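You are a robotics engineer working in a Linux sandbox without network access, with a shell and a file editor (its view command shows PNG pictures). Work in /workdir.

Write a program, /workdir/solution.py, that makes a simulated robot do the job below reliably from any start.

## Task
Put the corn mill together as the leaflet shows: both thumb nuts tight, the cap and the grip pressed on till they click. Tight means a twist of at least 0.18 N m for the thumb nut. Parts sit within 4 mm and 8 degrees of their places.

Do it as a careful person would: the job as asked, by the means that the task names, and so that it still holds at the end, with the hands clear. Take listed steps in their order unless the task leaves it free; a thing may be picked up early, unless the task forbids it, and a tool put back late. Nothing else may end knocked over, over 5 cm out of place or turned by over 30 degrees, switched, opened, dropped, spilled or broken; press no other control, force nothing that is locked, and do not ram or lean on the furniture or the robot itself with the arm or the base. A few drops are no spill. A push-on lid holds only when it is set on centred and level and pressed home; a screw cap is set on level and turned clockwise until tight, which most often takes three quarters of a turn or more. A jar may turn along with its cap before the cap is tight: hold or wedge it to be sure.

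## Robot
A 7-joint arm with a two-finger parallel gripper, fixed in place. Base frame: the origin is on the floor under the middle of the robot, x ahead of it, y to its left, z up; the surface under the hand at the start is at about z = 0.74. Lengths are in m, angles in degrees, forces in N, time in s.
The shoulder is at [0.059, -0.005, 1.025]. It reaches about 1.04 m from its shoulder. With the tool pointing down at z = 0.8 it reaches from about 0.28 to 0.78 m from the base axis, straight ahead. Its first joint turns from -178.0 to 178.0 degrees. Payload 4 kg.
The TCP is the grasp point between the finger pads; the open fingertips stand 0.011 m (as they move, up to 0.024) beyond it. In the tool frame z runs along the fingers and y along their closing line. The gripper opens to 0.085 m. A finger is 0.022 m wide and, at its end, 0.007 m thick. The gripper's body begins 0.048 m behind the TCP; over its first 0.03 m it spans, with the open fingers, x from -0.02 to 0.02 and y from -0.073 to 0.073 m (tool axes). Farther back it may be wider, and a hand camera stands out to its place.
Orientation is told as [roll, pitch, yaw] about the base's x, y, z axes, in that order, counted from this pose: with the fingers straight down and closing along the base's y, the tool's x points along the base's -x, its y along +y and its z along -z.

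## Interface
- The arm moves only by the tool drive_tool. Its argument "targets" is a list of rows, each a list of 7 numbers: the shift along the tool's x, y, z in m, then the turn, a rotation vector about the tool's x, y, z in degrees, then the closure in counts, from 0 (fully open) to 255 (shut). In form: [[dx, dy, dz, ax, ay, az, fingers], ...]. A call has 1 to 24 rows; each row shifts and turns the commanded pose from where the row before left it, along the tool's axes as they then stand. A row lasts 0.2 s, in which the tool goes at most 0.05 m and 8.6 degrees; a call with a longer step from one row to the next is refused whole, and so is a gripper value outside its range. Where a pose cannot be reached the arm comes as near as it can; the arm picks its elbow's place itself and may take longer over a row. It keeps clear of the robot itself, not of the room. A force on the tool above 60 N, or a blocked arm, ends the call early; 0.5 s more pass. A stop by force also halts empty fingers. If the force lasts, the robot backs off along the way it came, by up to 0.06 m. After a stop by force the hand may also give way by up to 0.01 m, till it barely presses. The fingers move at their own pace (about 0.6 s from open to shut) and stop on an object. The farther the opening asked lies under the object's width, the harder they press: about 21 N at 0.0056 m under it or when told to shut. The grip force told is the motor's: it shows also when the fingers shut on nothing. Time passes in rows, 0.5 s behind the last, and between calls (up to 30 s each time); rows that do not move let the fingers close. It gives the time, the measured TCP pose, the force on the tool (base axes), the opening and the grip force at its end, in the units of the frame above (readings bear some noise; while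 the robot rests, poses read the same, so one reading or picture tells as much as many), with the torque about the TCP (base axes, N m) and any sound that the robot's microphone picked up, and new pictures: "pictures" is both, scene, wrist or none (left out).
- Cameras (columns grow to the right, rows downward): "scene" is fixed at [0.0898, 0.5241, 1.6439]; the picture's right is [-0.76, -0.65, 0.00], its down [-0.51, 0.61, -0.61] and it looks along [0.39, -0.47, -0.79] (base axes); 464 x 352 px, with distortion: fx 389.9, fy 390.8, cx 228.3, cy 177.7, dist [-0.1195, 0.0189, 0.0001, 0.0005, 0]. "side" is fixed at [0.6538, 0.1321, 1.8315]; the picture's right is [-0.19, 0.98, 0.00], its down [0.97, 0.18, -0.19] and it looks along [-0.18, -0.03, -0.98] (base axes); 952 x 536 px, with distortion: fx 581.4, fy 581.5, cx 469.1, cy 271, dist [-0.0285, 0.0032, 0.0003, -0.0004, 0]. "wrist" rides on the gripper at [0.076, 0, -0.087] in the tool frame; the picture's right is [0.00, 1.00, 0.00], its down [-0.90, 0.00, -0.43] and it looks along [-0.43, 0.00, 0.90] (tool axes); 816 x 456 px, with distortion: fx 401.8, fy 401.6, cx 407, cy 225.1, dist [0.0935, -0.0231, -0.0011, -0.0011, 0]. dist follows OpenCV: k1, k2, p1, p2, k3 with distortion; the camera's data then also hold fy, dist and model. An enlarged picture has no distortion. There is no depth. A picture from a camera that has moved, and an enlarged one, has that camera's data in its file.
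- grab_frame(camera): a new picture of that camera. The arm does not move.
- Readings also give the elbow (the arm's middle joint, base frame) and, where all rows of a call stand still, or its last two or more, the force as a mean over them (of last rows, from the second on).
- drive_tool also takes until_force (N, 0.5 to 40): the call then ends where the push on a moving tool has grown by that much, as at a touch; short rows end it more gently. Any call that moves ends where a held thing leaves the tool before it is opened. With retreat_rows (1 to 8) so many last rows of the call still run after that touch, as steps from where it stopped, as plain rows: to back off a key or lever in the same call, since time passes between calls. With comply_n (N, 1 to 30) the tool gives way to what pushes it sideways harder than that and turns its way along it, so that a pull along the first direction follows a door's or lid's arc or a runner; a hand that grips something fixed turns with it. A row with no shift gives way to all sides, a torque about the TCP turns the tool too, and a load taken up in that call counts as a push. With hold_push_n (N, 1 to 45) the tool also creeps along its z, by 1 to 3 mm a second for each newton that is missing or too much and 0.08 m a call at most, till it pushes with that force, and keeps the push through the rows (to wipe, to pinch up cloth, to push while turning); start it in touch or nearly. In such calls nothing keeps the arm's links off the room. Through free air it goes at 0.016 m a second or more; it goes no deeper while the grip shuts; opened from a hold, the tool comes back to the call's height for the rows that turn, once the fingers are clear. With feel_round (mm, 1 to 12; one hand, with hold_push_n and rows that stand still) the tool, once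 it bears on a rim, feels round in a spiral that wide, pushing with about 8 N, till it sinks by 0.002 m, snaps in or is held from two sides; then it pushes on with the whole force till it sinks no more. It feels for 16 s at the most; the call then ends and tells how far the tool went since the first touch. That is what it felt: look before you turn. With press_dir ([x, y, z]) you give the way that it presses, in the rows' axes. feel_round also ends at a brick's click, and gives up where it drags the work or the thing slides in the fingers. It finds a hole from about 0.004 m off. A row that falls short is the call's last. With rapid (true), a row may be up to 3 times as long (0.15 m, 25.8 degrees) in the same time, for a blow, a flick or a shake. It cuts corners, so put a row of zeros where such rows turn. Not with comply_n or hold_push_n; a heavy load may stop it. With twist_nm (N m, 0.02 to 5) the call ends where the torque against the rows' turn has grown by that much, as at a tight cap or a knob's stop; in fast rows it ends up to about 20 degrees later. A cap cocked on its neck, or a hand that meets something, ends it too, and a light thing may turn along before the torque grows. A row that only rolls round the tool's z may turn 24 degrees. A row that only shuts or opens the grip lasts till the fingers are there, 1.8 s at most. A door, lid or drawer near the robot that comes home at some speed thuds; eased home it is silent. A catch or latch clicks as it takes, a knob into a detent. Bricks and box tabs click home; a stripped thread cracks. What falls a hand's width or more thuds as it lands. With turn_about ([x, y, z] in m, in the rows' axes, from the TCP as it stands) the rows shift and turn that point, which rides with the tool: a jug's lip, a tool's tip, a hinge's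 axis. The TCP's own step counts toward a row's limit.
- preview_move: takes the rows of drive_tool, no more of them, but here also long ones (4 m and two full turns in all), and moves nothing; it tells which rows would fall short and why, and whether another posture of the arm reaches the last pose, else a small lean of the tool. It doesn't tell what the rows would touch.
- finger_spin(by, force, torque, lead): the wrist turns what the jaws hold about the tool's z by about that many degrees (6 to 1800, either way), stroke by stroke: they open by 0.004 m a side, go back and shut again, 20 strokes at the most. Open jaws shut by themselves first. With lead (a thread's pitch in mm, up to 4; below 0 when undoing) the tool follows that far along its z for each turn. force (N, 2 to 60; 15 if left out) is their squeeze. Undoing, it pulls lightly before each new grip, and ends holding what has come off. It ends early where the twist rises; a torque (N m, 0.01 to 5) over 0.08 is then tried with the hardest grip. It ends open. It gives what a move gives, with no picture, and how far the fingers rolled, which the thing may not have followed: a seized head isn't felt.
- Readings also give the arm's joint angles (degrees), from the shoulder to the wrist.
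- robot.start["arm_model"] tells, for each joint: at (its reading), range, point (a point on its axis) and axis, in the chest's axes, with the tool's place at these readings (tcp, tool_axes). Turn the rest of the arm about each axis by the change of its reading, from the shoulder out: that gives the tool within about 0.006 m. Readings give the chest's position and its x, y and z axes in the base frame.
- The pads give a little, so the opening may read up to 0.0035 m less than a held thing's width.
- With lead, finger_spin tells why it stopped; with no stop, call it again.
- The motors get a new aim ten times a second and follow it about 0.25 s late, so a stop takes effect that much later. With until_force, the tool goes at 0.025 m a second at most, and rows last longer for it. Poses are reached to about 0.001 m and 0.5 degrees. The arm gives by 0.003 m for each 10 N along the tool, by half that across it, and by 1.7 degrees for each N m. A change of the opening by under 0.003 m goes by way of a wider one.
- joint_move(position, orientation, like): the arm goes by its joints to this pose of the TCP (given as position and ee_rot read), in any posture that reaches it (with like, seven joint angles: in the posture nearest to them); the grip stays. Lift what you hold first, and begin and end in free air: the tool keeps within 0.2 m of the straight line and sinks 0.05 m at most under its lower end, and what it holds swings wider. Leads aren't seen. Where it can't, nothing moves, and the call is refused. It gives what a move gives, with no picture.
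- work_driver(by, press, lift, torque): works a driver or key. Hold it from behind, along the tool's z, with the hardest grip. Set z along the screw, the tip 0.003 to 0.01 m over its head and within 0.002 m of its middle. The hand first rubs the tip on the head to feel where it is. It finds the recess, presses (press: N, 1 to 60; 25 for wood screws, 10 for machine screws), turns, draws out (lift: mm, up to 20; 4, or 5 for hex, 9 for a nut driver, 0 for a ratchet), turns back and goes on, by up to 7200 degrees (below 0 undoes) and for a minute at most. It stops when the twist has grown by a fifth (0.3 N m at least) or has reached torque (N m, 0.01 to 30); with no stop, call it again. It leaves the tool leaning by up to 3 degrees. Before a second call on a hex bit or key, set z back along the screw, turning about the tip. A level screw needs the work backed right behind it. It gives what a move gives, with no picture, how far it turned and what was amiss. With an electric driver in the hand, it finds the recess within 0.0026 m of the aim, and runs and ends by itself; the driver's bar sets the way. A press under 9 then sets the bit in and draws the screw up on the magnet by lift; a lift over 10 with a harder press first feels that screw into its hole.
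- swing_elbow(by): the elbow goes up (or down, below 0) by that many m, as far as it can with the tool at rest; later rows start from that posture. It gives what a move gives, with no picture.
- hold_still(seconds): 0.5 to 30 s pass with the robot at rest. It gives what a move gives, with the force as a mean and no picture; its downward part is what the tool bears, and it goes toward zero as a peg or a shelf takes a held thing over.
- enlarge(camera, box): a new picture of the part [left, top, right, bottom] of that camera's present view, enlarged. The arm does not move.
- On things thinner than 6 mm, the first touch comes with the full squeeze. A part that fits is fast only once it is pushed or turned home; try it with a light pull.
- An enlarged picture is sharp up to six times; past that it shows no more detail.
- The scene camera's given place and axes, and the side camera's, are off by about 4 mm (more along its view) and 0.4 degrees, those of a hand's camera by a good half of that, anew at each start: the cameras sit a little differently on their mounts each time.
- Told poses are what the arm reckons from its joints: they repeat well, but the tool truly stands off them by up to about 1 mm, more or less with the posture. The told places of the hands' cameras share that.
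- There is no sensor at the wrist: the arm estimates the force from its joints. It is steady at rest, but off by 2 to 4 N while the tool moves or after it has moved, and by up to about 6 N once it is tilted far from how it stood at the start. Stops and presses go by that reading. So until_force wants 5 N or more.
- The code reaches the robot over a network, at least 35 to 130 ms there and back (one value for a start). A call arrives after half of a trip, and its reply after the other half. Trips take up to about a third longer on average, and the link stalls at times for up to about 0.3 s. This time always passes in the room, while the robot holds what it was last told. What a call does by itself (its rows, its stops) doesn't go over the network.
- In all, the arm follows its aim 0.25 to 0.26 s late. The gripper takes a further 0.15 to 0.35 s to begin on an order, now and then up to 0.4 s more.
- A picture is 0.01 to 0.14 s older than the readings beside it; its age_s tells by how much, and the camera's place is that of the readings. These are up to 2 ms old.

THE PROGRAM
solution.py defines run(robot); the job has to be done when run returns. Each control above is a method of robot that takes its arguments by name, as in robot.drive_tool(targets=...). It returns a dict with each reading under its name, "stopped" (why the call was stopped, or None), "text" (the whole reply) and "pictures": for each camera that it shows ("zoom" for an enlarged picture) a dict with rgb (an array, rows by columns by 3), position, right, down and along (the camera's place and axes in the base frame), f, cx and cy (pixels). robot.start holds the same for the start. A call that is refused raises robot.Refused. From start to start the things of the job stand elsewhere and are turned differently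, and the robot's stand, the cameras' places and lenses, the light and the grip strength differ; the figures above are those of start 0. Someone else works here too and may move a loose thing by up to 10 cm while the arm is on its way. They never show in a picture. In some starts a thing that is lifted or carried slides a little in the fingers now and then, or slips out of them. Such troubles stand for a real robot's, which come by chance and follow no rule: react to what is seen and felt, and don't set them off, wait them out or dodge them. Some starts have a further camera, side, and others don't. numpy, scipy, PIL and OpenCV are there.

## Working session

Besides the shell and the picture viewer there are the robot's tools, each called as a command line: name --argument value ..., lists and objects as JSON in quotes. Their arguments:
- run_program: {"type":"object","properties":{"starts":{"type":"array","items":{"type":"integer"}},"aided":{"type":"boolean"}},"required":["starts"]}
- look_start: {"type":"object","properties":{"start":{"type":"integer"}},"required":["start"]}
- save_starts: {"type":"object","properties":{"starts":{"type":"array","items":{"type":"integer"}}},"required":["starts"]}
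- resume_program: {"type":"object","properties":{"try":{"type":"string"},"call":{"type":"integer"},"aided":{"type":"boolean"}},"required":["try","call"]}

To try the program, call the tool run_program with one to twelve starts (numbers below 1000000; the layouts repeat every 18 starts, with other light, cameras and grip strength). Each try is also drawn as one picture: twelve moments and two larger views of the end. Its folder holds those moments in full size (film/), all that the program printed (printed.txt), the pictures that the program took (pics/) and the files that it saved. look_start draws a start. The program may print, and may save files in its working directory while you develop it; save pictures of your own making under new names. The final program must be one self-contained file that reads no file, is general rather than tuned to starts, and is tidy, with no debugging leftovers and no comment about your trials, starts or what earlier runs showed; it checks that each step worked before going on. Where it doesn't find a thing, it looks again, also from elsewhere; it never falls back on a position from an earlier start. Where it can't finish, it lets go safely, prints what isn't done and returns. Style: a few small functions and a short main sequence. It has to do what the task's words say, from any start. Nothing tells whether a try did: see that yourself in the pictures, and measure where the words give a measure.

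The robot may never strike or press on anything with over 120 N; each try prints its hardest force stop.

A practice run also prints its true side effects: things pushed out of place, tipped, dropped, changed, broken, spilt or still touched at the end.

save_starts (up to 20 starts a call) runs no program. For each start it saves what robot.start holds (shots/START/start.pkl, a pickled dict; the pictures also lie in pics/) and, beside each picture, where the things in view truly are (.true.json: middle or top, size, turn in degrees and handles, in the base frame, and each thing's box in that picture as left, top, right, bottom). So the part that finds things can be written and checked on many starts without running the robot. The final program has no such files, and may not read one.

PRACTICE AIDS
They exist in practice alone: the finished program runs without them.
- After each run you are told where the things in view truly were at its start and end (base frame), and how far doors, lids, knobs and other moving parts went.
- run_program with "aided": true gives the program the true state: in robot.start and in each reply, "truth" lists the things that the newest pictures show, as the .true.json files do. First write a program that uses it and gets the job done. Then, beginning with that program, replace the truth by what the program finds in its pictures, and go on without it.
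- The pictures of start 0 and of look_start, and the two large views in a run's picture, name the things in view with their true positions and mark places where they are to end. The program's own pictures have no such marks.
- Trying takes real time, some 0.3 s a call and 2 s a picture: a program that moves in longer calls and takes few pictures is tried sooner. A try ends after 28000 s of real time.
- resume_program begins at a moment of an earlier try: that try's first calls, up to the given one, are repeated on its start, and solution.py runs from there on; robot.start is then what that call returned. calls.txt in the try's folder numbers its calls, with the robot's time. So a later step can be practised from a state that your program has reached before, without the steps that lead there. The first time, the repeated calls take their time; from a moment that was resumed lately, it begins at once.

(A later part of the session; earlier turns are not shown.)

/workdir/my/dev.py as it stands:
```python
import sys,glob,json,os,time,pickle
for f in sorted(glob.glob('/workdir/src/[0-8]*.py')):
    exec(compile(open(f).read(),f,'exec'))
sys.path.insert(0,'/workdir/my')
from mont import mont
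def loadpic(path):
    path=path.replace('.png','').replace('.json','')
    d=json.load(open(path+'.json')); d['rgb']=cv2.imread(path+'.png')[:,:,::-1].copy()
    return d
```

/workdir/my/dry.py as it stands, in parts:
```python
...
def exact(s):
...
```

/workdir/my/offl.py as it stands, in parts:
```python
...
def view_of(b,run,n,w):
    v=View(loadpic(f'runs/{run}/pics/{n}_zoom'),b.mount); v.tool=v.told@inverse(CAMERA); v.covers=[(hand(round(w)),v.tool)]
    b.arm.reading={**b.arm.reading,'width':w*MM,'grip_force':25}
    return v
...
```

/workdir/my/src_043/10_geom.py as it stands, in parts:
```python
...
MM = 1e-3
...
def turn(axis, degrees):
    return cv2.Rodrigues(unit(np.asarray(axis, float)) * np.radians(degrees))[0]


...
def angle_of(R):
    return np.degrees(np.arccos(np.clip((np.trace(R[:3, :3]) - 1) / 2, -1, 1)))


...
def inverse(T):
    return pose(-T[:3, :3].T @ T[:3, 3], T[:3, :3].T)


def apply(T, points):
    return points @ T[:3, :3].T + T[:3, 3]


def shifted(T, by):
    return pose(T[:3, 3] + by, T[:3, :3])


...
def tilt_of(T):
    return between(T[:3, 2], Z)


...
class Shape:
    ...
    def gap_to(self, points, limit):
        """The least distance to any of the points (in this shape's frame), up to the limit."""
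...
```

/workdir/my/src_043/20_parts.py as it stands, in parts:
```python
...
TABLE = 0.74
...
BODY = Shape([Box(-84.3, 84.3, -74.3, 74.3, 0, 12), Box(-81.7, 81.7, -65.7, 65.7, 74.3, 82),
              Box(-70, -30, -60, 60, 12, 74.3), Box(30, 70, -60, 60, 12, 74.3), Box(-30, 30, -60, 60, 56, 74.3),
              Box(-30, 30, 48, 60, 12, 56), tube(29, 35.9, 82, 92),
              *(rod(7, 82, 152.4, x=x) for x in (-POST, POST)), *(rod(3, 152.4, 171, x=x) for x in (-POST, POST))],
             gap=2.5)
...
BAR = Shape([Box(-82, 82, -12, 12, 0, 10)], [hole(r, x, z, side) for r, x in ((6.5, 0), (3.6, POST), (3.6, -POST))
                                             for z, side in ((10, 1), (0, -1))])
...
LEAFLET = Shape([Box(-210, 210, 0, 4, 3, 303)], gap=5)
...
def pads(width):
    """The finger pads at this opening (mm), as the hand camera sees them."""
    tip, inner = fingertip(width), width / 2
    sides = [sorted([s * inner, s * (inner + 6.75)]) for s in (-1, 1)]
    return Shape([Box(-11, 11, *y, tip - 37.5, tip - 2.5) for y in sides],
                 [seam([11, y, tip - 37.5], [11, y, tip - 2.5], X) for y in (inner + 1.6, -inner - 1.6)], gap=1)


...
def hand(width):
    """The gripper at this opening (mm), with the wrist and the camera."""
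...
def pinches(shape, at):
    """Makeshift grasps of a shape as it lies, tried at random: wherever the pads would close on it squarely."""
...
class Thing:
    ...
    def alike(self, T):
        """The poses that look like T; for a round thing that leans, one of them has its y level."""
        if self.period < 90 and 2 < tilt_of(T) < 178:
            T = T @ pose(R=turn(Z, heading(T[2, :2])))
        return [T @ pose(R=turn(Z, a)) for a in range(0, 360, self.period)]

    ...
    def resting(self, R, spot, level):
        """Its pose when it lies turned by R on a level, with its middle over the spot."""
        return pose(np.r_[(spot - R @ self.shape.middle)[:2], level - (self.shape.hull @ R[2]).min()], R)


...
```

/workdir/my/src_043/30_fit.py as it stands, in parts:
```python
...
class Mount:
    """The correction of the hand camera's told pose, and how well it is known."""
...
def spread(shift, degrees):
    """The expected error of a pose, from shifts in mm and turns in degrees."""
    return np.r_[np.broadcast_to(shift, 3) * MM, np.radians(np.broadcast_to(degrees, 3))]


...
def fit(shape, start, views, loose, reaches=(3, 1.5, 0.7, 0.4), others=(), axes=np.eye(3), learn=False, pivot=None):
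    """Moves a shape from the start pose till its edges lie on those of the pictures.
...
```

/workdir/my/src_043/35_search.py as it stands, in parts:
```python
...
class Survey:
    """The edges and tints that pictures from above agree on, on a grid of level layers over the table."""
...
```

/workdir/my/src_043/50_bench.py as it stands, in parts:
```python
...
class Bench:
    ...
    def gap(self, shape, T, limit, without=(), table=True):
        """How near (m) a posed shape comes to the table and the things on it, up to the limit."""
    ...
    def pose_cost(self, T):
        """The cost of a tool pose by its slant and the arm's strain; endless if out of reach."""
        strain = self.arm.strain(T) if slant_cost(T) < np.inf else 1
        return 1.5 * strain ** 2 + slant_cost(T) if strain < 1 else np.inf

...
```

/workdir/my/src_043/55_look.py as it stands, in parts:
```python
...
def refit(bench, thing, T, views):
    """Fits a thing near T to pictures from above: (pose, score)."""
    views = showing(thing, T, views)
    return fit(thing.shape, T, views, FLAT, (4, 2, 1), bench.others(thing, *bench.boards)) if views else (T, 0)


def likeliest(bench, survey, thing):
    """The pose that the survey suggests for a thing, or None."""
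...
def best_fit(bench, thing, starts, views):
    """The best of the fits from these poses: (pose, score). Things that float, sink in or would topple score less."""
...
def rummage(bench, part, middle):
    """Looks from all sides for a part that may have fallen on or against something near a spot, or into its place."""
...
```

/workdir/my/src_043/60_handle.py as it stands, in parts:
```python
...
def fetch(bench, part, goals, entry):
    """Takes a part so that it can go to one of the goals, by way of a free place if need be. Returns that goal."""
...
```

```bash
cd /workdir && cat > /tmp/n.py <<'E'
import sys; sys.argv=sys.argv[:1]
exec(open('/workdir/my/flip2.py').read().split('if a:')[0])
b=exact(18)
print(b.mill.T[:3,3],b.leaflet.T.round(3),apply(b.leaflet.T,LEAFLET.hull).round(3), [x.T[:3,3] for x in b.boards])
for p in b.parts[:4]: p.T=b.mill.T@p.home; p.mounted=True
p=b.parts[4]; p.T=p.resting(turn(Z,-92)@p.rests[1],np.array([.774,.141,0]),TABLE)
print(p.middle, LEAFLET.gap_to(apply(inverse(b.leaflet.T)@p.T,BAR.cloud),1), BODY.gap_to(apply(inverse(b.mill.T)@p.T,BAR.cloud),1))
t0=time.process_time()
gs=pinches(p.shape,p.T); print(len(gs))
tools=np.array([p.T@g.take for g in gs]); pc=np.array([b.pose_cost(T) for T in tools]); print('reachable',np.isfinite(pc).sum())
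rows=[]
for g,T,c in zip(gs,tools,pc):
    if np.isfinite(c):
        h=hand(round(g.width+7))
        gl=LEAFLET.gap_to(apply(inverse(b.leaflet.T)@T,h.cloud),.02); go=b.gap(h,T,.02,[p,b.leaflet],False)
        rows.append((min(gl,go)/MM,gl/MM,go/MM,c,g.cost,*T[:3,3],*T[:3,2]))
np.set_printoptions(suppress=True,precision=3,linewidth=200)
print(np.array(sorted(rows,reverse=True))[:12]); print(time.process_time()-t0)
E
time python3 /tmp/n.py; grep -n "def level_under" -B1 -A22 src/55_look.py; grep -n "def resting" -A16 src/20_parts.py; grep -n "def fingertip" -A5 src/20_parts.py
```

```text
[0.63647127 0.10677787 0.74000512] [[ 0.009  0.866  0.5    0.784]
 [-1.     0.007  0.005  0.055]
 [ 0.    -0.5    0.866  0.739]
 [ 0.     0.     0.     1.   ]] [[ 0.784  0.265  0.742]
 [ 0.934  0.267  1.001]
 [ 0.788 -0.155  0.742]
 [ 0.938 -0.153  1.002]
 [ 0.787  0.265  0.74 ]
 [ 0.937  0.267  0.999]
 [ 0.791 -0.155  0.74 ]
 [ 0.941 -0.153  1.   ]] [array([0.61616246, 0.35018616, 0.73979046]), array([ 0.61666744, -0.16059348,  0.73953485])]
[0.774 0.141 0.752] 0.00298050266519839 0.052818425525498924
600
reachable 225
[[ 3.906  3.906  9.581  0.375  9.233  0.771  0.061  0.78   0.015  0.256 -0.966]
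 [ 2.486  2.486 12.904  0.665 11.195  0.772  0.072  0.779 -0.    -0.    -1.   ]
 [ 2.154  2.154  9.869  0.465 11.014  0.77   0.058  0.777  0.003  0.011 -1.   ]
 [ 1.655  1.655  9.051  1.133 11.456  0.772  0.072  0.78  -0.012  0.415 -0.91 ]
 [ 1.652  1.652 10.518  1.566  9.359  0.771  0.063  0.776  0.001 -0.281 -0.96 ]
 [ 1.499  1.499  2.57   0.345 11.143  0.77   0.084  0.778  0.12  -0.344 -0.931]
 [ 1.255  1.255  9.828  0.369  9.257  0.773  0.131  0.78   0.047  0.377 -0.925]
 [ 1.058  1.058 13.749  1.129 11.845  0.771  0.065  0.779 -0.02  -0.052 -0.998]
 [ 1.031  1.031 13.709  0.763 12.38   0.772  0.071  0.778 -0.012  0.09  -0.996]
 [ 0.956  0.956 14.374  1.402 11.935  0.772  0.065  0.779 -0.043  0.15  -0.988]
 [ 0.231  0.231 13.383  1.023 12.358  0.772  0.07   0.777 -0.026  0.193 -0.981]
 [-0.107 -0.107  7.952  1.013 10.511  0.772  0.086  0.776 -0.008  0.412 -0.911]]
1.177761229
11-
12:def level_under(bench, points):
13-    """The height of the table or the board under each point."""
14-    level = np.full(len(points), TABLE)
15-    for board in bench.boards:
16-        if board.T is not None:
17-            over = (np.abs(apply(inverse(board.T), points)[:, :2]) < BOARD.high[:2] - MM).all(1)
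18-            level[over] = TABLE + BOARD.high[2]
19-    return level
20-
21-
22-def levels_near(bench, spot, reach=0.012):
23-    return np.unique(level_under(bench, spot + reach * np.array([turn(Z, a) @ X for a in range(0, 360, 30)])))
24-
25-
26-def leanings(bench, thing, T):
27-    """The poses in which a thing near T may lean on the edge of a board."""
28-    found, middle = [], apply(T, thing.shape.middle)
29-    for side in (side for board in bench.boards if board.T is not None for side in board.alike(board.T)):
30-        out, along, _ = (apply(inverse(side) @ T, thing.shape.hull) - BOARD.high * X).T
31-        if out.min() < 8 * MM and out.max() > -4 * MM and np.abs(along).min() < BOARD.high[1]:
32-            for angle in (6, 15, 24) if thing.shape.radius > 0.04 else (15, 30, 45):
33-                leaned = pose(middle, turn(side[:3, 1], angle)) @ shifted(T, -middle)
34-                points = apply(leaned, thing.shape.cloud)
173:    def resting(self, R, spot, level):
174-        """Its pose when it lies turned by R on a level, with its middle over the spot."""
175-        return pose(np.r_[(spot - R @ self.shape.middle)[:2], level - (self.shape.hull @ R[2]).min()], R)
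176-
177-
178-def tipped(axis, *angles):
179-    return [turn(axis, a) for a in angles]
180-
181-
182-def edgewise(thickness, half, x):
183-    """Grasps across the thickness of a part that lies on either of its long sides."""
184-    found = grasps(thickness, -half, half, (x, 0), 9, 9, both=True)
185-    return [Grasp(pose(thickness / 2 * MM * Z) @ g.T, g.width, 90, g.cost)
186-            for a in (90, -90) for g in turned(found, turn(X, a))]
187-
188-
189-def mill_parts():
45:def fingertip(width):
46-    """How far (mm) the fingertips stand beyond the TCP at this opening (mm)."""
47-    return np.sqrt(57 ** 2 - ((width - 11) / 2) ** 2) - 32.9
48-
49-
50-def pads(width):
real	0m2.901s
user	0m2.967s
sys	0m0.056s
```

```bash
cd /workdir && cat my/offl.py; cat my/insp.py | head -40; cat > /tmp/n2.py <<'E'
import sys; sys.argv=sys.argv[:1]
exec(open('/workdir/my/flip2.py').read().split('if a:')[0])
for dx in (0,.002,.004):
  b=exact(18); b.leaflet.T=shifted(b.leaflet.T,-dx*X)
  for p in b.parts[:4]: p.T=b.mill.T@p.home; p.mounted=True
  p=b.parts[4]; p.T=p.resting(turn(Z,-92)@p.rests[1],np.array([.774,.141,0]),TABLE)
  b.parts[8].T=b.parts[8].resting(np.eye(3),np.array([.428,-.308,0]),TABLE)
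  t0=time.process_time()
  try:
    g=fetch(b,p,p.alike(b.mill.T@p.home),p.entry[0]*Z)
  except Trouble as e: b.log.append('TROUBLE '+str(e))
  print(dx,b.log,time.process_time()-t0,flush=True)
E
time python3 /tmp/n2.py
```

```text
exec(open('/workdir/my/dev.py').read())
import types
def note(b,t,d=None): print(t)
def bench_of(run,idx):
    s=pickle.load(open(f'runs/{run}/state{idx}.pkl','rb'))
    robot=types.SimpleNamespace(start={**s['start'],'pictures':{'wrist':{**s['lens'],'rgb':np.zeros(s['lens']['rgb'],np.uint8)}}})
    b=Bench(robot)
    for t,(T,sc,m) in zip([b.mill,*b.parts,*b.scenery],s['things']): t.T,t.score,t.mounted=T,sc,m
    b.mount.T,b.mount.stiff=s['mount']
    if s['napkin'] is not None: b.napkin.shape=Shape([Lathe(s['napkin'])])
    b.footing=s['footing']
    return b
def view_of(b,run,n,w):
    v=View(loadpic(f'runs/{run}/pics/{n}_zoom'),b.mount); v.tool=v.told@inverse(CAMERA); v.covers=[(hand(round(w)),v.tool)]
    b.arm.reading={**b.arm.reading,'width':w*MM,'grip_force':25}
    return v
if __name__=='__main__':
  for run,idx,pi,w,tip,ns,sc in (('015_start69',0,2,11.9,74,('201','233','253'),.5),('015_start57',9,9,29.3,24,('721','757','760'),.76)):
    b=bench_of(run,idx); p=b.parts[pi]; p.score=sc
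    for n in ns:
        g=Grasp(pose([0,0,(tip+fingertip(p.grasps[0].width))*MM],DOWN),p.grasps[0].width,0,0)
        b.held,b.grasp,b.hold=p,g,inverse(g.T); t=time.process_time()
        check_hold(b,view_of(b,run,n,w)); print('   ',n,round(time.process_time()-t,1))
import sys; a=sys.argv[1:]; sys.argv=sys.argv[:1]
exec(open('/workdir/my/dry.py').read().split('for s in map(int,args)')[0])
if a[0]=='x':
    exec(open('/workdir/my/offl.py').read().split("if __name__")[0])
    from zt import pics
    for spec in a[1:]:
        run,idx,t0,t1,x,y,z=spec.split(','); b=bench_of(run,int(idx)); p=b.parts[int(idx)]
        vs=[view_of(b,run,os.path.basename(f).split('_')[0],85) for t,f in pics(run) if float(t0)<=t<=float(t1)][-2:]
        p.T=None
        T,sc=best_fit(b,p,[pose([float(x),float(y),float(z)],turn(Z,k)@turn(Y,-11)) for k in range(0,360,10)],vs)
        two_looks=lambda *a: vs
        for k in range(4):
            p.T=p.resting(swing(T[:3,2],Z)@T[:3,:3],apply(T,p.shape.middle),TABLE); p.score=None; t0=time.process_time(); inspect(b,p); print(time.process_time()-t0)
else:
  for s in map(int,a):
    b=exact(s); _,views=load(s); out=f'{s%18}'; t0=time.process_time()
    for p in b.parts:
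        vs=[v for v in views.get(p.name,[]) if v.shows(p.middle[None])[0] and np.linalg.norm(v.project(p.middle)[0]-v.centre)<200]
        for v in vs: v.mount=b.mount
        T=p.T; m=p.middle; p.T=None
        R=min(p.rests,key=lambda R:between(R[2],T[2,:3])); rough=p.resting(swing(T[:3,:3]@R[2],Z)@T[:3,:3],m,levels_near(b,m)[0])
        F,sc=best_fit(b,p,guesses(b,p,rough,m+[.002,.002,0]),vs); p.T=T
        e=np.linalg.norm(apply(F,p.shape.middle)-m)/MM
        out+=f" {p.name[:3]} {sc:.2f}"+(f'(t{tilt_of(T):.0f})' if tilt_of(T)>3 else '')+(f' !e{e:.1f}' if e>1.5 else '')+(f' !t{tilt_of(F):.0f}' if abs(tilt_of(F)-tilt_of(T))>3 else '')+('' if steady(b,p,F,[]) else ' !unsteady')
    print(out,f'{time.process_time()-t0:.0f}s',flush=True)
0 ['bar(4.3,L90,t12>40)*52', 'bar(0.1)'] 3.4462786470000006
0.002 ['bar(5.5,L90,t12>40)*52', 'bar(0.1)'] 3.6881789250000008
0.004 ['TROUBLE no way to take hold of the bar'] 11.493257161000002
real	0m22.960s
user	0m23.057s
sys	0m0.080s
```

```bash
cd /workdir && sed -n 36,203p src/55_look.py; sed -n 236,253p src/55_look.py; sed -n 285,298p src/55_look.py; grep -n "leaflet" src/35_search.py src/55_look.py; ls runs/043_start270/pics | grep png | tr '\n' ' '
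```

```text
    return found


def showing(thing, T, views):
    """The three nearest of the views that show a thing at T."""
    views = [v for v in views if v.shows(apply(T, thing.shape.hull[::5])).mean() > 0.4]
    return sorted(views, key=lambda v: np.linalg.norm(v.T[:3, 3] - T[:3, 3]))[:3]


def refit(bench, thing, T, views):
    """Fits a thing near T to pictures from above: (pose, score)."""
    views = showing(thing, T, views)
    return fit(thing.shape, T, views, FLAT, (4, 2, 1), bench.others(thing, *bench.boards)) if views else (T, 0)


def likeliest(bench, survey, thing):
    """The pose that the survey suggests for a thing, or None."""
    loose, found = thing in bench.parts, []
    taken = [(b.middle, 0.2) for b in bench.boards if b.T is not None and thing in bench.boards]
    for rest, level in itertools.product(range(len(thing.rests)), (0, BOARD.high[2]) if loose else (0,)):
        for score, T in survey.proposals(thing, rest, TABLE + level, 10):
            middle = apply(T, thing.shape.middle)
            if loose:
                score -= 0.1 * (rest > 0) + 2 * max(np.linalg.norm(middle - bench.mill.middle) - 0.5, 0)
                score -= 0.15 * (np.abs(levels_near(bench, middle) - TABLE - level).min() > MM)
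            if all(np.linalg.norm(spot - middle) > room for spot, room in taken + thing.misses):
                found.append((score, T))
    found.sort(key=lambda c: -c[0])
    best = (0.8 if loose else 1.0, None)
    for score, T in (c for c in found[:7] if c[0] > found[0][0] - 0.3):
        T, matched = refit(bench, thing, T, survey.views)
        best = max(best, (score + matched, T), key=lambda c: c[0])
    return best[1]


def locate(bench, views):
    """Gives a rough pose to each thing that has none; what is known hides its place from the rest."""
    survey, hiding = Survey(views), []
    order = sorted(bench.parts, key=lambda p: (p.T is None, p.name == "spindle", -p.shape.radius))
    for thing in [bench.leaflet, bench.mill, bench.napkin, *bench.boards, *order]:
        if thing.T is None:
            survey.cover(hiding)
            hiding = []
            if thing is bench.napkin:
                thing.shape, thing.T = survey.napkin()
            else:
                thing.T = likeliest(bench, survey, thing)
        if thing is bench.mill and thing.T is None:
            return
        if thing.T is not None and thing not in bench.boards:
            hiding.append((thing.shape, thing.T))


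def guesses(bench, thing, T, middle):
    """The poses in which a thing may lie that was seen from afar, turned about as in T, with its middle there."""
    if thing.shape.radius < 0.04:
        turns = [turn(Z, a) @ R for R in thing.rests for a in range(0, 360, 360 if abs(R[2, 2]) > 0.99 else 30)]
    else:
        turns = [T[:3, :3], turn(Z, 180) @ T[:3, :3]][:1 + (thing.period == 360)]
    flat = [thing.resting(R, middle, level) for level in levels_near(bench, middle) for R in turns]
    leaning = [T for start in flat[:1 + (thing.period == 360)] for T in leanings(bench, thing, start)]
    seen = pose(middle - T[:3, :3] @ thing.shape.middle, T[:3, :3])
    lengthwise = thing.shape.radius * T[:3, np.ptp(thing.shape.hull, axis=0).argmax()]
    return [*flat, *leaning, *(shifted(seen, share * lengthwise) for share in np.linspace(-0.4, 0.4, 9))]


def overturned(bench, thing, T):
    """The other ways in which a long thing may lie along the same line as at T."""
    def course(R):
        flat = thing.shape.cloud @ R[:2].T
        return heading(np.linalg.svd(flat - flat.mean(0), full_matrices=False)[2][0])

    middle = apply(T, thing.shape.middle)
    return [thing.resting(turn(Z, course(T[:3, :3]) - course(R) + a) @ R, middle, level)
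            for R in thing.rests for a in (0, 180) for level in levels_near(bench, middle)]


def half_turned(thing, T):
    """The poses that look much like T: turned half round one of the thing's axes, and shifted along it."""
    centre, lengthwise = thing.shape.cloud.mean(0), np.eye(3)[np.ptp(thing.shape.hull, axis=0).argmax()]
    return [T @ pose(centre + share * thing.shape.radius * lengthwise, turn(axis, 180)) @ pose(-centre)
            for axis in (X, Y, Z) for share in np.linspace(-0.3, 0.3, 7)]


def telltale(thing, T, views, others):
    """Below zero if a thing's telltale is missing where it would show at T, and about zero if it would be hidden."""
    if thing.shape not in TELLTALES:
        return 1
    found = [Matches(view, TELLTALES[thing.shape], T, MM, [*others, (thing.shape, T)]) for view in views]
    return np.mean([m.share * (m.weight @ m.pull(T, 0.7 * MM)[2] / (m.weight.sum() + 1e-9) - 0.3) for m in found])


def steady(bench, thing, T, supports):
    """Whether a thing at T has the table, a board or one of the supports under it on all sides of its middle."""
    points = apply(T, thing.shape.cloud)
    gaps = np.min([points[:, 2] - level_under(bench, points)] + [
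        t.shape.distance(apply(inverse(t.T), points)) for t in supports
        if np.linalg.norm(t.middle - points[0]) < t.shape.radius + 2 * thing.shape.radius], 0)
    feet = cv2.convexHull(np.float32(points[gaps < max(gaps.min(), 0) + 4 * MM, :2]))
    return cv2.pointPolygonTest(feet, tuple(points.mean(0)[:2]), True) > -6 * MM


def best_fit(bench, thing, starts, views):
    """The best of the fits from these poses: (pose, score). Things that float, sink in or would topple score less."""
    others = bench.others(thing, *bench.boards)
    vague = [t for t in bench.standing(*bench.boards) if not t.score or t is thing]
    known = bench.standing(*vague, *bench.boards)

    def judged(start, reaches):
        T, matched = fit(thing.shape, start, views, FREE, reaches, others)
        middle = apply(T, thing.shape.middle)
        taken = any(np.linalg.norm(middle - t.middle) < 0.01 for t in known if t.shape is thing.shape)
        unsound = 40 * max(abs(bench.gap(thing.shape, T, 0.02, vague)) - 2 * MM, 0) + taken
        return T, matched - unsound - 0.12 * (not steady(bench, thing, T, known))

    def evidence(found):
        T, score = found
        length = sum(thing.shape.outline(apply(inverse(T), view.T[:3, 3]))[:, 13].sum() for view in views)
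        return (score - 0.12 + min(telltale(thing, T, views, others), 0)) * length

    rough = [T for T, _ in sorted((judged(T, (4, 2.5, 1.2)) for T in starts), key=evidence, reverse=True)]
    rough = [T for i, T in enumerate(rough)
             if all(np.abs(apply(T - other, thing.shape.hull)).max() > 2 * MM for other in rough[:i])]
    T, score = max((judged(T, (2, 1, 0.6, 0.4)) for T in rough[:3]), key=evidence)
    R = thing.levelled(T)
    if angle_of(R.T @ T[:3, :3]) < 4:
        middle, bottom = apply(T, thing.shape.middle), apply(T, thing.shape.hull)[:, 2].min()
        level = min(levels_near(bench, middle), key=lambda z: abs(z - bottom))
        flat, matched = fit(thing.shape, thing.resting(R, middle, level), views, FLAT, (1.5, 0.7, 0.4), others)
        if matched > score - 0.04:
            return flat, matched
    return T, score


def look_at(bench, points, distance, wish, margin=0.025):
    """A picture of the points from that distance; wish gives the cost of the camera's orientation."""
    arm, middle, choices = bench.arm, (points.min(0) + points.max(0)) / 2, []
    for slant, azimuth in [(0, 0), *itertools.product((22, 42), range(0, 360, 30))]:
        for roll in range(0, 360, 30):
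            R = turn(Z, azimuth) @ turn(Y, slant) @ turn(Z, roll) @ DOWN
            T = pose(middle - distance * R[:, 2], R) @ inverse(CAMERA)
            effort = bench.pose_cost(T) + bench.bump_cost(T) + angle_of(inverse(arm.aim) @ T) / 120
            choices.append((effort + wish(R), T))
    for cost, T in sorted(choices, key=lambda c: c[0]):
        if cost < np.inf and bench.passes([T], 0.03, TABLE + 0.145):
            bench.travel(T)
            return bench.picture(points, margin)
    raise Trouble("no place to look from")


def two_looks(bench, part, T, distance=0.33):
    """Two pictures of a part at T, from sides on which little hides it."""
    points, others = apply(T, part.shape.hull), bench.others(part, *bench.scenery)
    spots = apply(T, part.shape.cloud[::len(part.shape.cloud) // 40])

    @functools.cache
    def hidden(along):
        eye = points.mean(0) - distance * np.array(along)
        behind = [shape.hides(apply(inverse(at), spots), apply(inverse(at), eye)) for shape, at in others]
        return np.any(behind, 0).mean()

    def look(wish):
        return look_at(bench, points, distance, lambda R: wish(R[:, 2]) + 4 * hidden(tuple(R[:, 2].round(3))))

    first = look(lambda along: abs(between(along, -Z) - 22) / 50)
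    return [first, look(lambda along: max(0, 40 - between(along, first.T[:3, 2])) / 10)]


        inspect(bench, part)


def openness(bench, T, views):
    """Above zero if the drawer's opening shows where it would with the mill at T, below zero if a wall does."""
    contrasts = []
    for view in views:
        reds = []
        for xs in ((-20, -10, 0, 10, 20), (-55, -45, -38, 38, 45, 55)):
            points = apply(T, np.array([(x, -60.5, z) for x in xs for z in range(18, 44, 4)]) * MM)
            seen = view.shows(points, [(BODY, T), *bench.others(bench.mill)])
            if seen.mean() > 0.4 and between(view.T[:3, 3] - points[0], -T[:3, 1]) < 78:
                reds.append(np.median(sample(view.rgb, view.project(points[seen])[0])[:, 0]) + 8.0)
        if len(reds) == 2:
            contrasts.append(np.log(reds[1] / reds[0]) - 0.3)
    return np.median(contrasts) if contrasts else 0


def look_closer(bench, views, before):
    """Finds in the views what has no pose, and inspects it; before is where the mill last stood, if known."""
    locate(bench, views)
    if bench.mill.T is None:
        return
    if not bench.mill.score:
        if before is not None:
            now, bench.mill.T = bench.mill.T, before
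            bench.shift_mill(min(bench.mill.alike(now), key=lambda T: angle_of(inverse(before) @ T)))
        inspect_mill(bench)
    while rough := [p for p in bench.loose() if p.T is not None and not p.score]:
        inspect(bench, min(rough, key=lambda p: np.linalg.norm(p.middle - bench.arm.aim[:3, 3])))


src/55_look.py:75:    for thing in [bench.leaflet, bench.mill, bench.napkin, *bench.boards, *order]:
src/55_look.py:278:    for thing in bench.standing(bench.leaflet, bench.napkin, *(p for p in bench.parts if p.mounted)):
000_scene.png 000_side.png 000_wrist.png 004_zoom.png 006_zoom.png 008_zoom.png 011_zoom.png 013_zoom.png 015_zoom.png 018_zoom.png 024_zoom.png 030_zoom.png 034_zoom.png 037_zoom.png 039_zoom.png 042_zoom.png 044_zoom.png 047_zoom.png 049_zoom.png 052_zoom.png 054_zoom.png 057_zoom.png 059_zoom.png 062_zoom.png 064_zoom.png 067_zoom.png 071_zoom.png 073_zoom.png 077_zoom.png 081_zoom.png 085_zoom.png 087_zoom.png 090_zoom.png 095_zoom.png 112_zoom.png 137_zoom.png 150_zoom.png 163_zoom.png 167_zoom.png 180_zoom.png 194_zoom.png 197_zoom.png 210_zoom.png 225_zoom.png 228_zoom.png 252_zoom.png 254_zoom.png 256_zoom.png 258_zoom.png 260_zoom.png 262_zoom.png 265_zoom.png 267_zoom.png 269_zoom.png 271_zoom.png 275_zoom.png 278_zoom.png 280_zoom.png 284_zoom.png 287_zoom.png 289_zoom.png 294_zoom.png 309_zoom.png 322_zoom.png 
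```

```bash
cd /workdir && cat > /tmp/n3.py <<'E'
import sys; sys.argv=sys.argv[:1]
exec(open('/workdir/my/flip2.py').read().split('if a:')[0])
exec(open('/workdir/my/offl.py').read().split("import types")[1].split("if __name__")[0])
run='043_start270'
b=exact(18); L=b.leaflet.T.copy(); b.mount=Mount()
def V(n): return view_of(b,run,'%03d'%n,85)
v=V(4); v.covers=[]; fit(pads(85.1), v.tool, [v], spread(0.01, 0.01), (4, 3, 2, 1, 0.5, 0.4), learn=True)
views=[V(n) for n in (6,8,11,13,15)]
T=likeliest(b,Survey(views),b.leaflet); print('leaflet',((T-L)[:3,3]/MM).round(1),angle_of(inverse(T)@L)); b.leaflet.T=T
for p in b.parts[:4]: p.T=b.mill.T@p.home; p.mounted=True
p=b.parts[4]; p.T=None
rv=[V(n) for n in (275,278,280,284)]
T2,sc=refit(b,b.leaflet,T,rv); print('refit',((T2-L)[:3,3]/MM).round(1),sc)
cv=[V(n) for n in (287,289)]
T2,sc=refit(b,b.leaflet,T,cv); print('refit close',((T2-L)[:3,3]/MM).round(1),sc)
for v in cv: print('looked at', (v.T[:3,3]+.33*v.T[:3,2]).round(3))
it=iter(rv); look_at=lambda *a,**k: next(it); two_looks=lambda b,part,T: (print('rough',apply(T,BAR.middle).round(3),tilt_of(T)),cv)[1]
rummage(b,p,b.mill.middle)
if p.T is not None: print(p.middle,p.T.round(2),p.score)
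true=p.resting(turn(Z,-92)@p.rests[1],np.array([.774,.141,0]),TABLE)
p.T=None
for vs in (cv,rv):
  T,sc=best_fit(b,p,[true],vs); print('from truth',apply(T,BAR.middle).round(4),tilt_of(T),sc)
E
time python3 /tmp/n3.py
```

```text
leaflet [-2.1 -1.3  0.9] 0.09778982865063202
refit [-1.6 -1.1  1. ] 0.7472848530881215
refit close [-2.1 -1.3  0.9] 0
looked at [0.706 0.109 0.751]
looked at [0.705 0.107 0.751]
rummage bar 0.36 at [129.   1.  23.] tilt 75
rough [ 0.644 -0.027  0.764] 75.20990014395859
inspect bar: bar 0.62 at [0.634 0.022 0.859] tilt 98
[0.63392849 0.01740236 0.85829228] [[ 0.81  0.59  0.04  0.63]
 [ 0.11 -0.09 -0.99  0.02]
 [-0.58  0.8  -0.14  0.86]
 [ 0.    0.    0.    1.  ]] 0.6199131485271132
from truth [0.7747 0.1422 0.752 ] 90.00968644682784 0.8765024117279839
from truth [0.7745 0.142  0.7518] 90.00961345109101 0.7184038114233186
real	0m19.772s
user	0m24.882s
sys	0m0.735s
```

```bash
cd /workdir && cat src/37_heap.py; cat src/35_search.py; cat my/heape.py
```

```text
class Heap:
    """The search for a part that lies anyhow on or against other things, by the edges that those leave unexplained."""
    CELL, SIZE = 4 * MM, 160

    def __init__(self, part, middle, views, others):
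        self.part, self.middle, self.views, self.luck = part, middle, views, np.random.default_rng()
        points = np.vstack([apply(T, shape.cloud) for shape, T in others])
        heights = np.full((self.SIZE, self.SIZE), TABLE, np.float32)
        np.maximum.at(heights, self.cells(points), points[:, 2])
        self.heights = cv2.morphologyEx(heights, cv2.MORPH_CLOSE, np.ones((3, 3)))
        self.clues = [self.unexplained(view, others) for view in views]
        self.depths = [self.free_sight(view, points) for view in views]
        lengths = part.shape.edges[:, 13] * (1 + 2 * part.shape.edges[:, 12])
        self.rows = self.luck.choice(part.shape.edges, 300, p=lengths / lengths.sum())

    def cells(self, points):
        cells = np.rint((points[..., :2] - self.middle[:2]) / self.CELL).astype(int) + self.SIZE // 2
        return tuple(np.moveaxis(np.clip(cells, 0, self.SIZE - 1), -1, 0))

    def pixels(self, view, length):
        """How many pixels a length near the middle takes up, as an odd number."""
        return int(length * view.f / view.project(self.middle)[1]) | 1

    def free_sight(self, view, points):
        """For each pixel, how far (m) the camera sees before the hand or the points of known things."""
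        pixels, depth = view.project(points)
        depths = np.ones(view.size[::-1], np.float32)
        np.minimum.at(depths, tuple(np.clip(pixels, 0, view.size - 1).astype(int).T[::-1]), depth)
        depths = cv2.morphologyEx(depths, cv2.MORPH_OPEN, np.ones((self.pixels(view, 9 * MM),) * 2))
        depths[cover_mask(view, view.covers)] = depths[[0, -1]] = depths[:, [0, -1]] = 0
        return depths

    def unexplained(self, view, others):
        """For eight directions, how far (m) the nearest such edge lies; a small part's edges must show its tint."""
        gx, gy = view.gradients(0.8)
        edges = cv2.Canny(gx, gy, 250, 500, L2gradient=True)
        for shape, T in others:
            rim = self.pixels(view, 14 * MM) if shape is LEAFLET else 3
            for pixel in view.project(apply(T, shape.outline(apply(inverse(T), view.T[:3, 3]))[:, :3]))[0]:
                cv2.circle(edges, np.clip(pixel, -999, 1999).astype(int).tolist(), rim, 0, -1)
        edges = (edges > 0) & ~cover_mask(view, view.covers)
        if self.part.shape.radius < 0.028:
            edges &= cv2.dilate(tint_share(view.rgb, self.part.tint), np.ones((5, 5))) > 0.5
        runs = np.degrees(np.angle(((gx + 1j * gy) ** 2).sum(2))) / 2 + 90
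        blanks = (~edges | (np.abs(wrap(runs - 22.5 * k, 180)) > 20) for k in range(8))
        return np.array([cv2.distanceTransform(np.uint8(b), cv2.DIST_L2, 3) for b in blanks]) / self.pixels(view, 1)

    def gains(self, width):
        """For each view, direction and pixel, how much better an edge is borne out than is usual thereabouts."""
        nears = (np.exp(-0.5 * np.minimum(clues / width, 9) ** 2) for clues in self.clues)
        return [near - cv2.blur(near.mean(0), (self.pixels(view, 0.04),) * 2) - 0.15
                for view, near in zip(self.views, nears)]

    def support(self, R, spots, gains):
        """How well the part's edges are borne out when it is turned by each R, with its middle at each spot."""
        rows, total = self.rows, 0
        for view, gain, depths in zip(self.views, gains, self.depths):
            toward, middle = view.T[:3, :3].T @ R, apply(inverse(view.T), spots)
            x, y, z = np.moveaxis(toward @ (rows[:, :3] - self.part.shape.middle).T + middle[..., None], 1, 0)
            run, eye = toward[:, :2] @ rows[:, 3:6].T, -(unit(middle)[:, None] @ toward)[:, 0]
            a, b = eye @ rows[:, 6:9].T, eye @ rows[:, 9:12].T
            shown = np.where(rows[:, 12] > 0, np.maximum(a, b) > 0, np.abs(a + b) < 0.4)
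            column, row = (np.clip(v / z * view.f + centre, 0, size - 1).astype(int)
                           for v, centre, size in zip((x, y), view.centre, view.size))
            gained = gain[np.rint(np.arctan2(run[:, 1], run[:, 0]) * 8 / np.pi).astype(int) % 8, row, column]
            gained[z > depths[row, column] + 12 * MM] = -0.1
            total = total + (shown * np.hypot(run[:, 0], run[:, 1]) * gained).sum(1)
        return total

    def strewn(self, count, reach):
        """Turns and spots of the part, dropped at random within reach of the middle."""
        luck, shape = self.luck, self.part.shape
        tips = luck.normal(size=(count, 3)) * luck.choice([0.03, 0.15, 0.4, 1.5], (count, 1))
        yaws = Rotation.from_rotvec(luck.uniform(0, 2 * np.pi, (count, 1)) * Z)
        R = (yaws * Rotation.from_rotvec(tips)).as_matrix() @ luck.choice([np.eye(3), *self.part.rests], count)
        spots = self.middle + luck.uniform(-reach, reach, (count, 3)) * [1, 1, 0]
        points = (luck.choice(shape.cloud, 150) - shape.middle) @ R.transpose(0, 2, 1) + spots[:, None]
        lifts = np.sort(self.heights[self.cells(points)] - points[..., 2], 1)
        return R, spots + lifts[np.arange(count), luck.choice([-1, -4, -12], count), None] * Z

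    def guesses(self, reach):
        """The likeliest poses, not all at one spot: the best of many random ones, each improved by small changes."""
        radius, gains = self.part.shape.radius, self.gains(5 * MM)
        batches = [self.strewn(2000, reach) for _ in range(25)]
        scores = np.concatenate([self.support(*batch, gains) for batch in batches])
        R, spots = (np.concatenate(values) for values in zip(*batches))
        for width, count in ((5, 400), (4, 400), (3, 200), (3, 200), (2, 100), (2, 50), (1.5, 30), (1.5, 12)):
            best = np.argsort(-scores)[:4000]
            crowded = np.tril(cdist(spots[best], spots[best]) < 0.3 * radius).sum(1) > count / 6
            best, gains = best[np.argsort(crowded, kind="stable")[:count]], self.gains(width * MM)
            R, spots, scores = R[best], spots[best], np.full(count, -np.inf)
            for size in np.r_[0, self.luck.uniform(0.3, 1.2, 20)] * width * MM:
                tips = Rotation.from_rotvec(self.luck.normal(size=(count, 3)) * size / radius)
                tried = tips.as_matrix() @ R, spots + self.luck.normal(size=(count, 3)) * size
                found = self.support(*tried, gains)
                better = found > scores
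                R[better], spots[better], scores[better] = tried[0][better], tried[1][better], found[better]
        return [pose(spot - turned @ self.part.shape.middle, turned) for turned, spot in zip(R, spots)]


# ---------------------------------------------------------------- searching the table

# For each tint, the ranges of its redness and its yellowness.
TINTS = {"wood": (-0.13, 0.07, 0.15, 0.55), "grey": (-0.07, 0.13, -0.3, 0.21), "brass": (-0.9, -0.09, 0.5, 2.5),
         "copper": (0.06, 0.6, 0.48, 1.5), "red": (0.3, 1.5, -0.3, 0.42), "brown": (0.07, 0.3, 0.18, 0.6)}


def tint_share(colours, tint):
    """From 0 to 1, how well the colours go with a tint."""
    red, green, blue = np.moveaxis(np.log(colours.astype(np.float32) + 8), -1, 0)
    yellowness = green - blue
    redness, (r0, r1, y0, y1) = red - green - 0.6 * yellowness, TINTS[tint]
    inside = np.minimum(np.minimum(redness - r0, r1 - redness), np.minimum(yellowness - y0, y1 - yellowness) / 2)
    return np.clip(inside / 0.05 + 0.5, 0, 1)


def cover_mask(view, covers):
    """The pixels that the posed shapes take up."""
    mask = np.zeros(view.rgb.shape[:2], np.uint8)
    for shape, T in covers:
        for solid in shape.solids:
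            pixels, depth = view.project(apply(T, solid_hull(solid)))
            if (depth > 0.02).sum() > 2:
                cv2.fillConvexPoly(mask, cv2.convexHull(pixels[depth > 0.02].astype(np.int32)), 1)
    return cv2.dilate(mask, np.ones((7, 7), np.uint8)) > 0


@functools.cache
def solid_hull(solid):
    return Shape([solid]).hull


@functools.cache
def stencil(thing, rest):
    """How a resting thing shows from above: edge points, their tangents, points on it and points around it."""
    T, shape = thing.resting(thing.rests[rest], np.zeros(3), 0), thing.shape
    eyes = apply(inverse(T), np.array([(0, 0, 1), (0.3, 0, 1), (-0.3, 0, 1), (0, 0.3, 1), (0, -0.3, 1)]))
    rows = np.vstack([shape.outline(eye) for eye in eyes])
    rows = rows[apply(T, rows[:, :3])[:, 2] < 0.13]
    rows = rows[np.argsort(np.arctan2(*apply(T, rows[:, :3])[:, :2].T))]
    rows = rows[np.searchsorted(np.cumsum(rows[:, 13]), (np.arange(50) + 0.5) / 50 * rows[:, 13].sum())]
    tops = apply(T, shape.cloud[~shape.hides(shape.cloud, eyes[0])])
    tops, luck = tops[tops[:, 2] < 0.13], np.random.default_rng(0)
    around = luck.choice(tops, 600) + unit(luck.normal(size=(600, 3)) * [1, 1, 0]) * 9 * MM
    around = around[shape.distance(apply(inverse(T), around)) > 6 * MM]
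    around = around[~shape.hides(apply(inverse(T), around), eyes[0])]
    return apply(T, rows[:, :3]), rows[:, 3:6] @ T[:3, :3].T, luck.choice(tops, 25), luck.choice(around, 25)


class Survey:
    """The edges and tints that pictures from above agree on, on a grid of level layers over the table."""
    CELL, LAYER, CORNER, SIZE, RIM = 4 * MM, 6 * MM, np.array([-0.2, -1.0]), (310, 470), 30000

    def __init__(self, views):
        self.views, self.layers = views, {}
        self.spots = np.indices(self.SIZE).reshape(2, -1).T * self.CELL + self.CORNER
        self.maps = [self.features(view) for view in views]
        for view, features in zip(views, self.maps):
            features[cover_mask(view, view.covers)] = features[[0, -1]] = features[:, [0, -1]] = 0

    def features(self, view):
        """Per pixel, from 0 to 50: edges that run in eight directions, any edge, the tints, and a one."""
        pixels = np.indices(view.size, np.float32).T
        normals = [unit(view.T[:3, :2].T @ turn(Z, 22.5 * k) @ Y).astype(np.float32) for k in range(8)]
        edges = [edge_strength(view, pixels, normal, 0.8, 0.06)[1] for normal in normals]
        edges = [cv2.blur(cv2.dilate(e, np.ones((3, 3))), (3, 3)) for e in [*edges, np.max(edges, 0) ** 2]]
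        tints = [tint_share(cv2.blur(view.rgb, (2, 2)), tint) for tint in TINTS]
        return np.dstack([np.uint8(50 * m) for m in edges + tints] + [np.ones(pixels.shape[:2], np.uint8)])

    def cover(self, covers):
        """From now on leaves out what these posed shapes hide."""
        if covers:
            self.layers = {}
            for view, features in zip(self.views, self.maps):
                features[cover_mask(view, covers)] = 0

    def layer(self, index):
        """For each spot of a layer, the mean features of the pixels that show it."""
        if index not in self.layers:
            total = np.zeros((len(self.spots), 16), np.float32)
            for view, features in zip(self.views, self.maps):
                pixels, _ = view.project(np.c_[self.spots, np.full(len(self.spots), TABLE + index * self.LAYER)])
                column, row = np.clip(np.rint(pixels), 0, view.size - 1).astype(int).T
                total += features[row, column]
            mean = np.uint8(total[:, :15] / (10 * total[:, 15:] + 1) + 0.5)
            self.layers[index] = np.pad(mean.T, ((0, 0), (self.RIM, self.RIM))).copy()
        return self.layers[index]

    def napkin(self):
        """The shape and pose of a mound that takes in the checked napkin, or two Nones."""
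        layer = self.layer(4)[:, self.RIM:-self.RIM].reshape(-1, *self.SIZE).astype(np.float32) / 5
        edges, red = (cv2.blur(layer[k], (9, 9)) for k in (8, 9 + list(TINTS).index("red")))
        checked = cv2.morphologyEx(np.uint8((edges > 0.4) & (red > 0.08)), cv2.MORPH_OPEN, np.ones((13, 13)))
        count, labels, stats, _ = cv2.connectedComponentsWithStats(checked)
        if count > 1:
            spots = self.spots[labels.ravel() == 1 + stats[1:, cv2.CC_STAT_AREA].argmax()]
            r = np.sqrt(len(spots) / np.pi) * self.CELL / MM
            return Shape([Lathe([(0, 0), (r, 0), (r, 20), (r - 15, 42), (0, 42)])]), pose([*spots.mean(0), TABLE])
        return None, None

    def total(self, points, channels):
        """For each spot, the sum of the channels at these offsets from it."""
        total = np.zeros(len(self.spots), np.uint8)
        starts = np.rint(points[:, :2] / self.CELL).astype(int) @ [self.SIZE[1], 1] + self.RIM
        for index, channel, start in zip(np.rint(points[:, 2] / self.LAYER).astype(int), channels, starts):
            total += self.layer(index)[channel, start:start + len(total)]
        return total.astype(np.int16)

    def proposals(self, thing, rest, level, count):
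        """The likeliest poses of a thing that rests in this way on a level: (score, pose)."""
        edges, tangents, tops, around = stencil(thing, rest)
        period = thing.period if abs(thing.rests[rest][2, 2]) > 0.99 else 360
        yaws = np.linspace(0, period, int(np.radians(period) * thing.shape.radius / (7 * MM)) + 1, endpoint=False)
        tint, best = [9 + list(TINTS).index(thing.tint)] * 25, np.zeros(len(self.spots), np.int32)
        for i, yaw in enumerate(yaws):
            T = pose((level - TABLE) * Z, turn(Z, yaw))
            runs = np.where(np.abs(tangents[:, 2]) > 0.9, 8, np.rint((heading(tangents.T) + yaw) / 22.5) % 8)
            score = 3 * self.total(apply(T, edges), runs.astype(int))
            if thing.tint != "wood":
                score += 3 * self.total(apply(T, tops), tint) - 3 * self.total(apply(T, around), tint)
            np.maximum(best, score.astype(np.int32) * 256 + i, out=best)
        grid = best.reshape(self.SIZE).astype(np.float32)
        peaks = np.flatnonzero((grid == cv2.dilate(grid, np.ones((7, 7)))) & (grid > 256 * 250))
        return [(best[k] // 256 / 750, thing.resting(turn(Z, yaws[best[k] % 256]) @ thing.rests[rest],
                                                     np.r_[self.spots[k], 0], level))
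                for k in peaks[np.argsort(-best[peaks])[:count]]]


import sys; args=sys.argv[1:]; sys.argv=sys.argv[:1]
exec(open('/workdir/my/heapo.py').read())
from scipy.spatial.distance import cdist
if 'src' not in args:
    exec(open('/workdir/my/heap2.py').read())
    for a in args:
        if '=' in a: P[a.split('=')[0]]=float(a.split('=')[1])
sel=[a for a in args if '=' not in a and a not in('src','fit')]
tr=pickle.load(open('my/heaptrue.pkl','rb')); ok=0; n=0
for f,T in tr.items():
    if sel and not any(s in f for s in sel): continue
    b,p,middle,views=load_heap(f'runs/{f}.pkl'); p.T=None; t=time.process_time()
    H=Heap(p,middle,views,b.others(p)); G=H.guesses(0.15); t=time.process_time()-t
    err=lambda g: np.abs(p.shape.distance(apply(inverse(T)@g,p.shape.cloud))).mean()/MM
    e=[err(g) for g in G]; k=int(np.argmin(e)); n+=1; ok+=e[k]<3
    out=f'{f[4:]:20s} {p.name:7s} e {e[k]:5.1f} n {sum(x<3 for x in e):2d}'
    if 'src' not in args:
        out+=f' top {H.scores.max():5.1f} its {H.scores[k]:5.1f} true {H.support(T[None,:3,:3],apply(T,p.shape.middle)[None],H.chances(1.5*MM))[0]:5.1f}'
    if 'fit' in args:
        home=b.mill.T@p.home
        F,sc=best_fit(b,p,G+[shifted(home,h*MM*Z) for h in (0,6,17)],views); out+=f' fit {sc:.2f} e {err(F):.1f}'
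    print(out,f'{t:.0f}s',flush=True)
print(ok,'of',n)
```

```bash
cd /workdir && python3 - <<'E'
from PIL import Image
fs=[f'/workdir/runs/043_start270/pics/{n}_zoom.png' for n in (252,254,256,258,260,275,278,280,284)]
W=544
ims=[Image.open(f).convert('RGB') for f in fs]
ims=[i.resize((W,int(i.height*W/i.width))) for i in ims]
H=max(i.height for i in ims)
m=Image.new('RGB',(W*3,H*3))
for k,i in enumerate(ims): m.paste(i,((k%3)*W,(k//3)*H))
m.save('/workdir/my/m.png')
E
```

```text
(no output)
```

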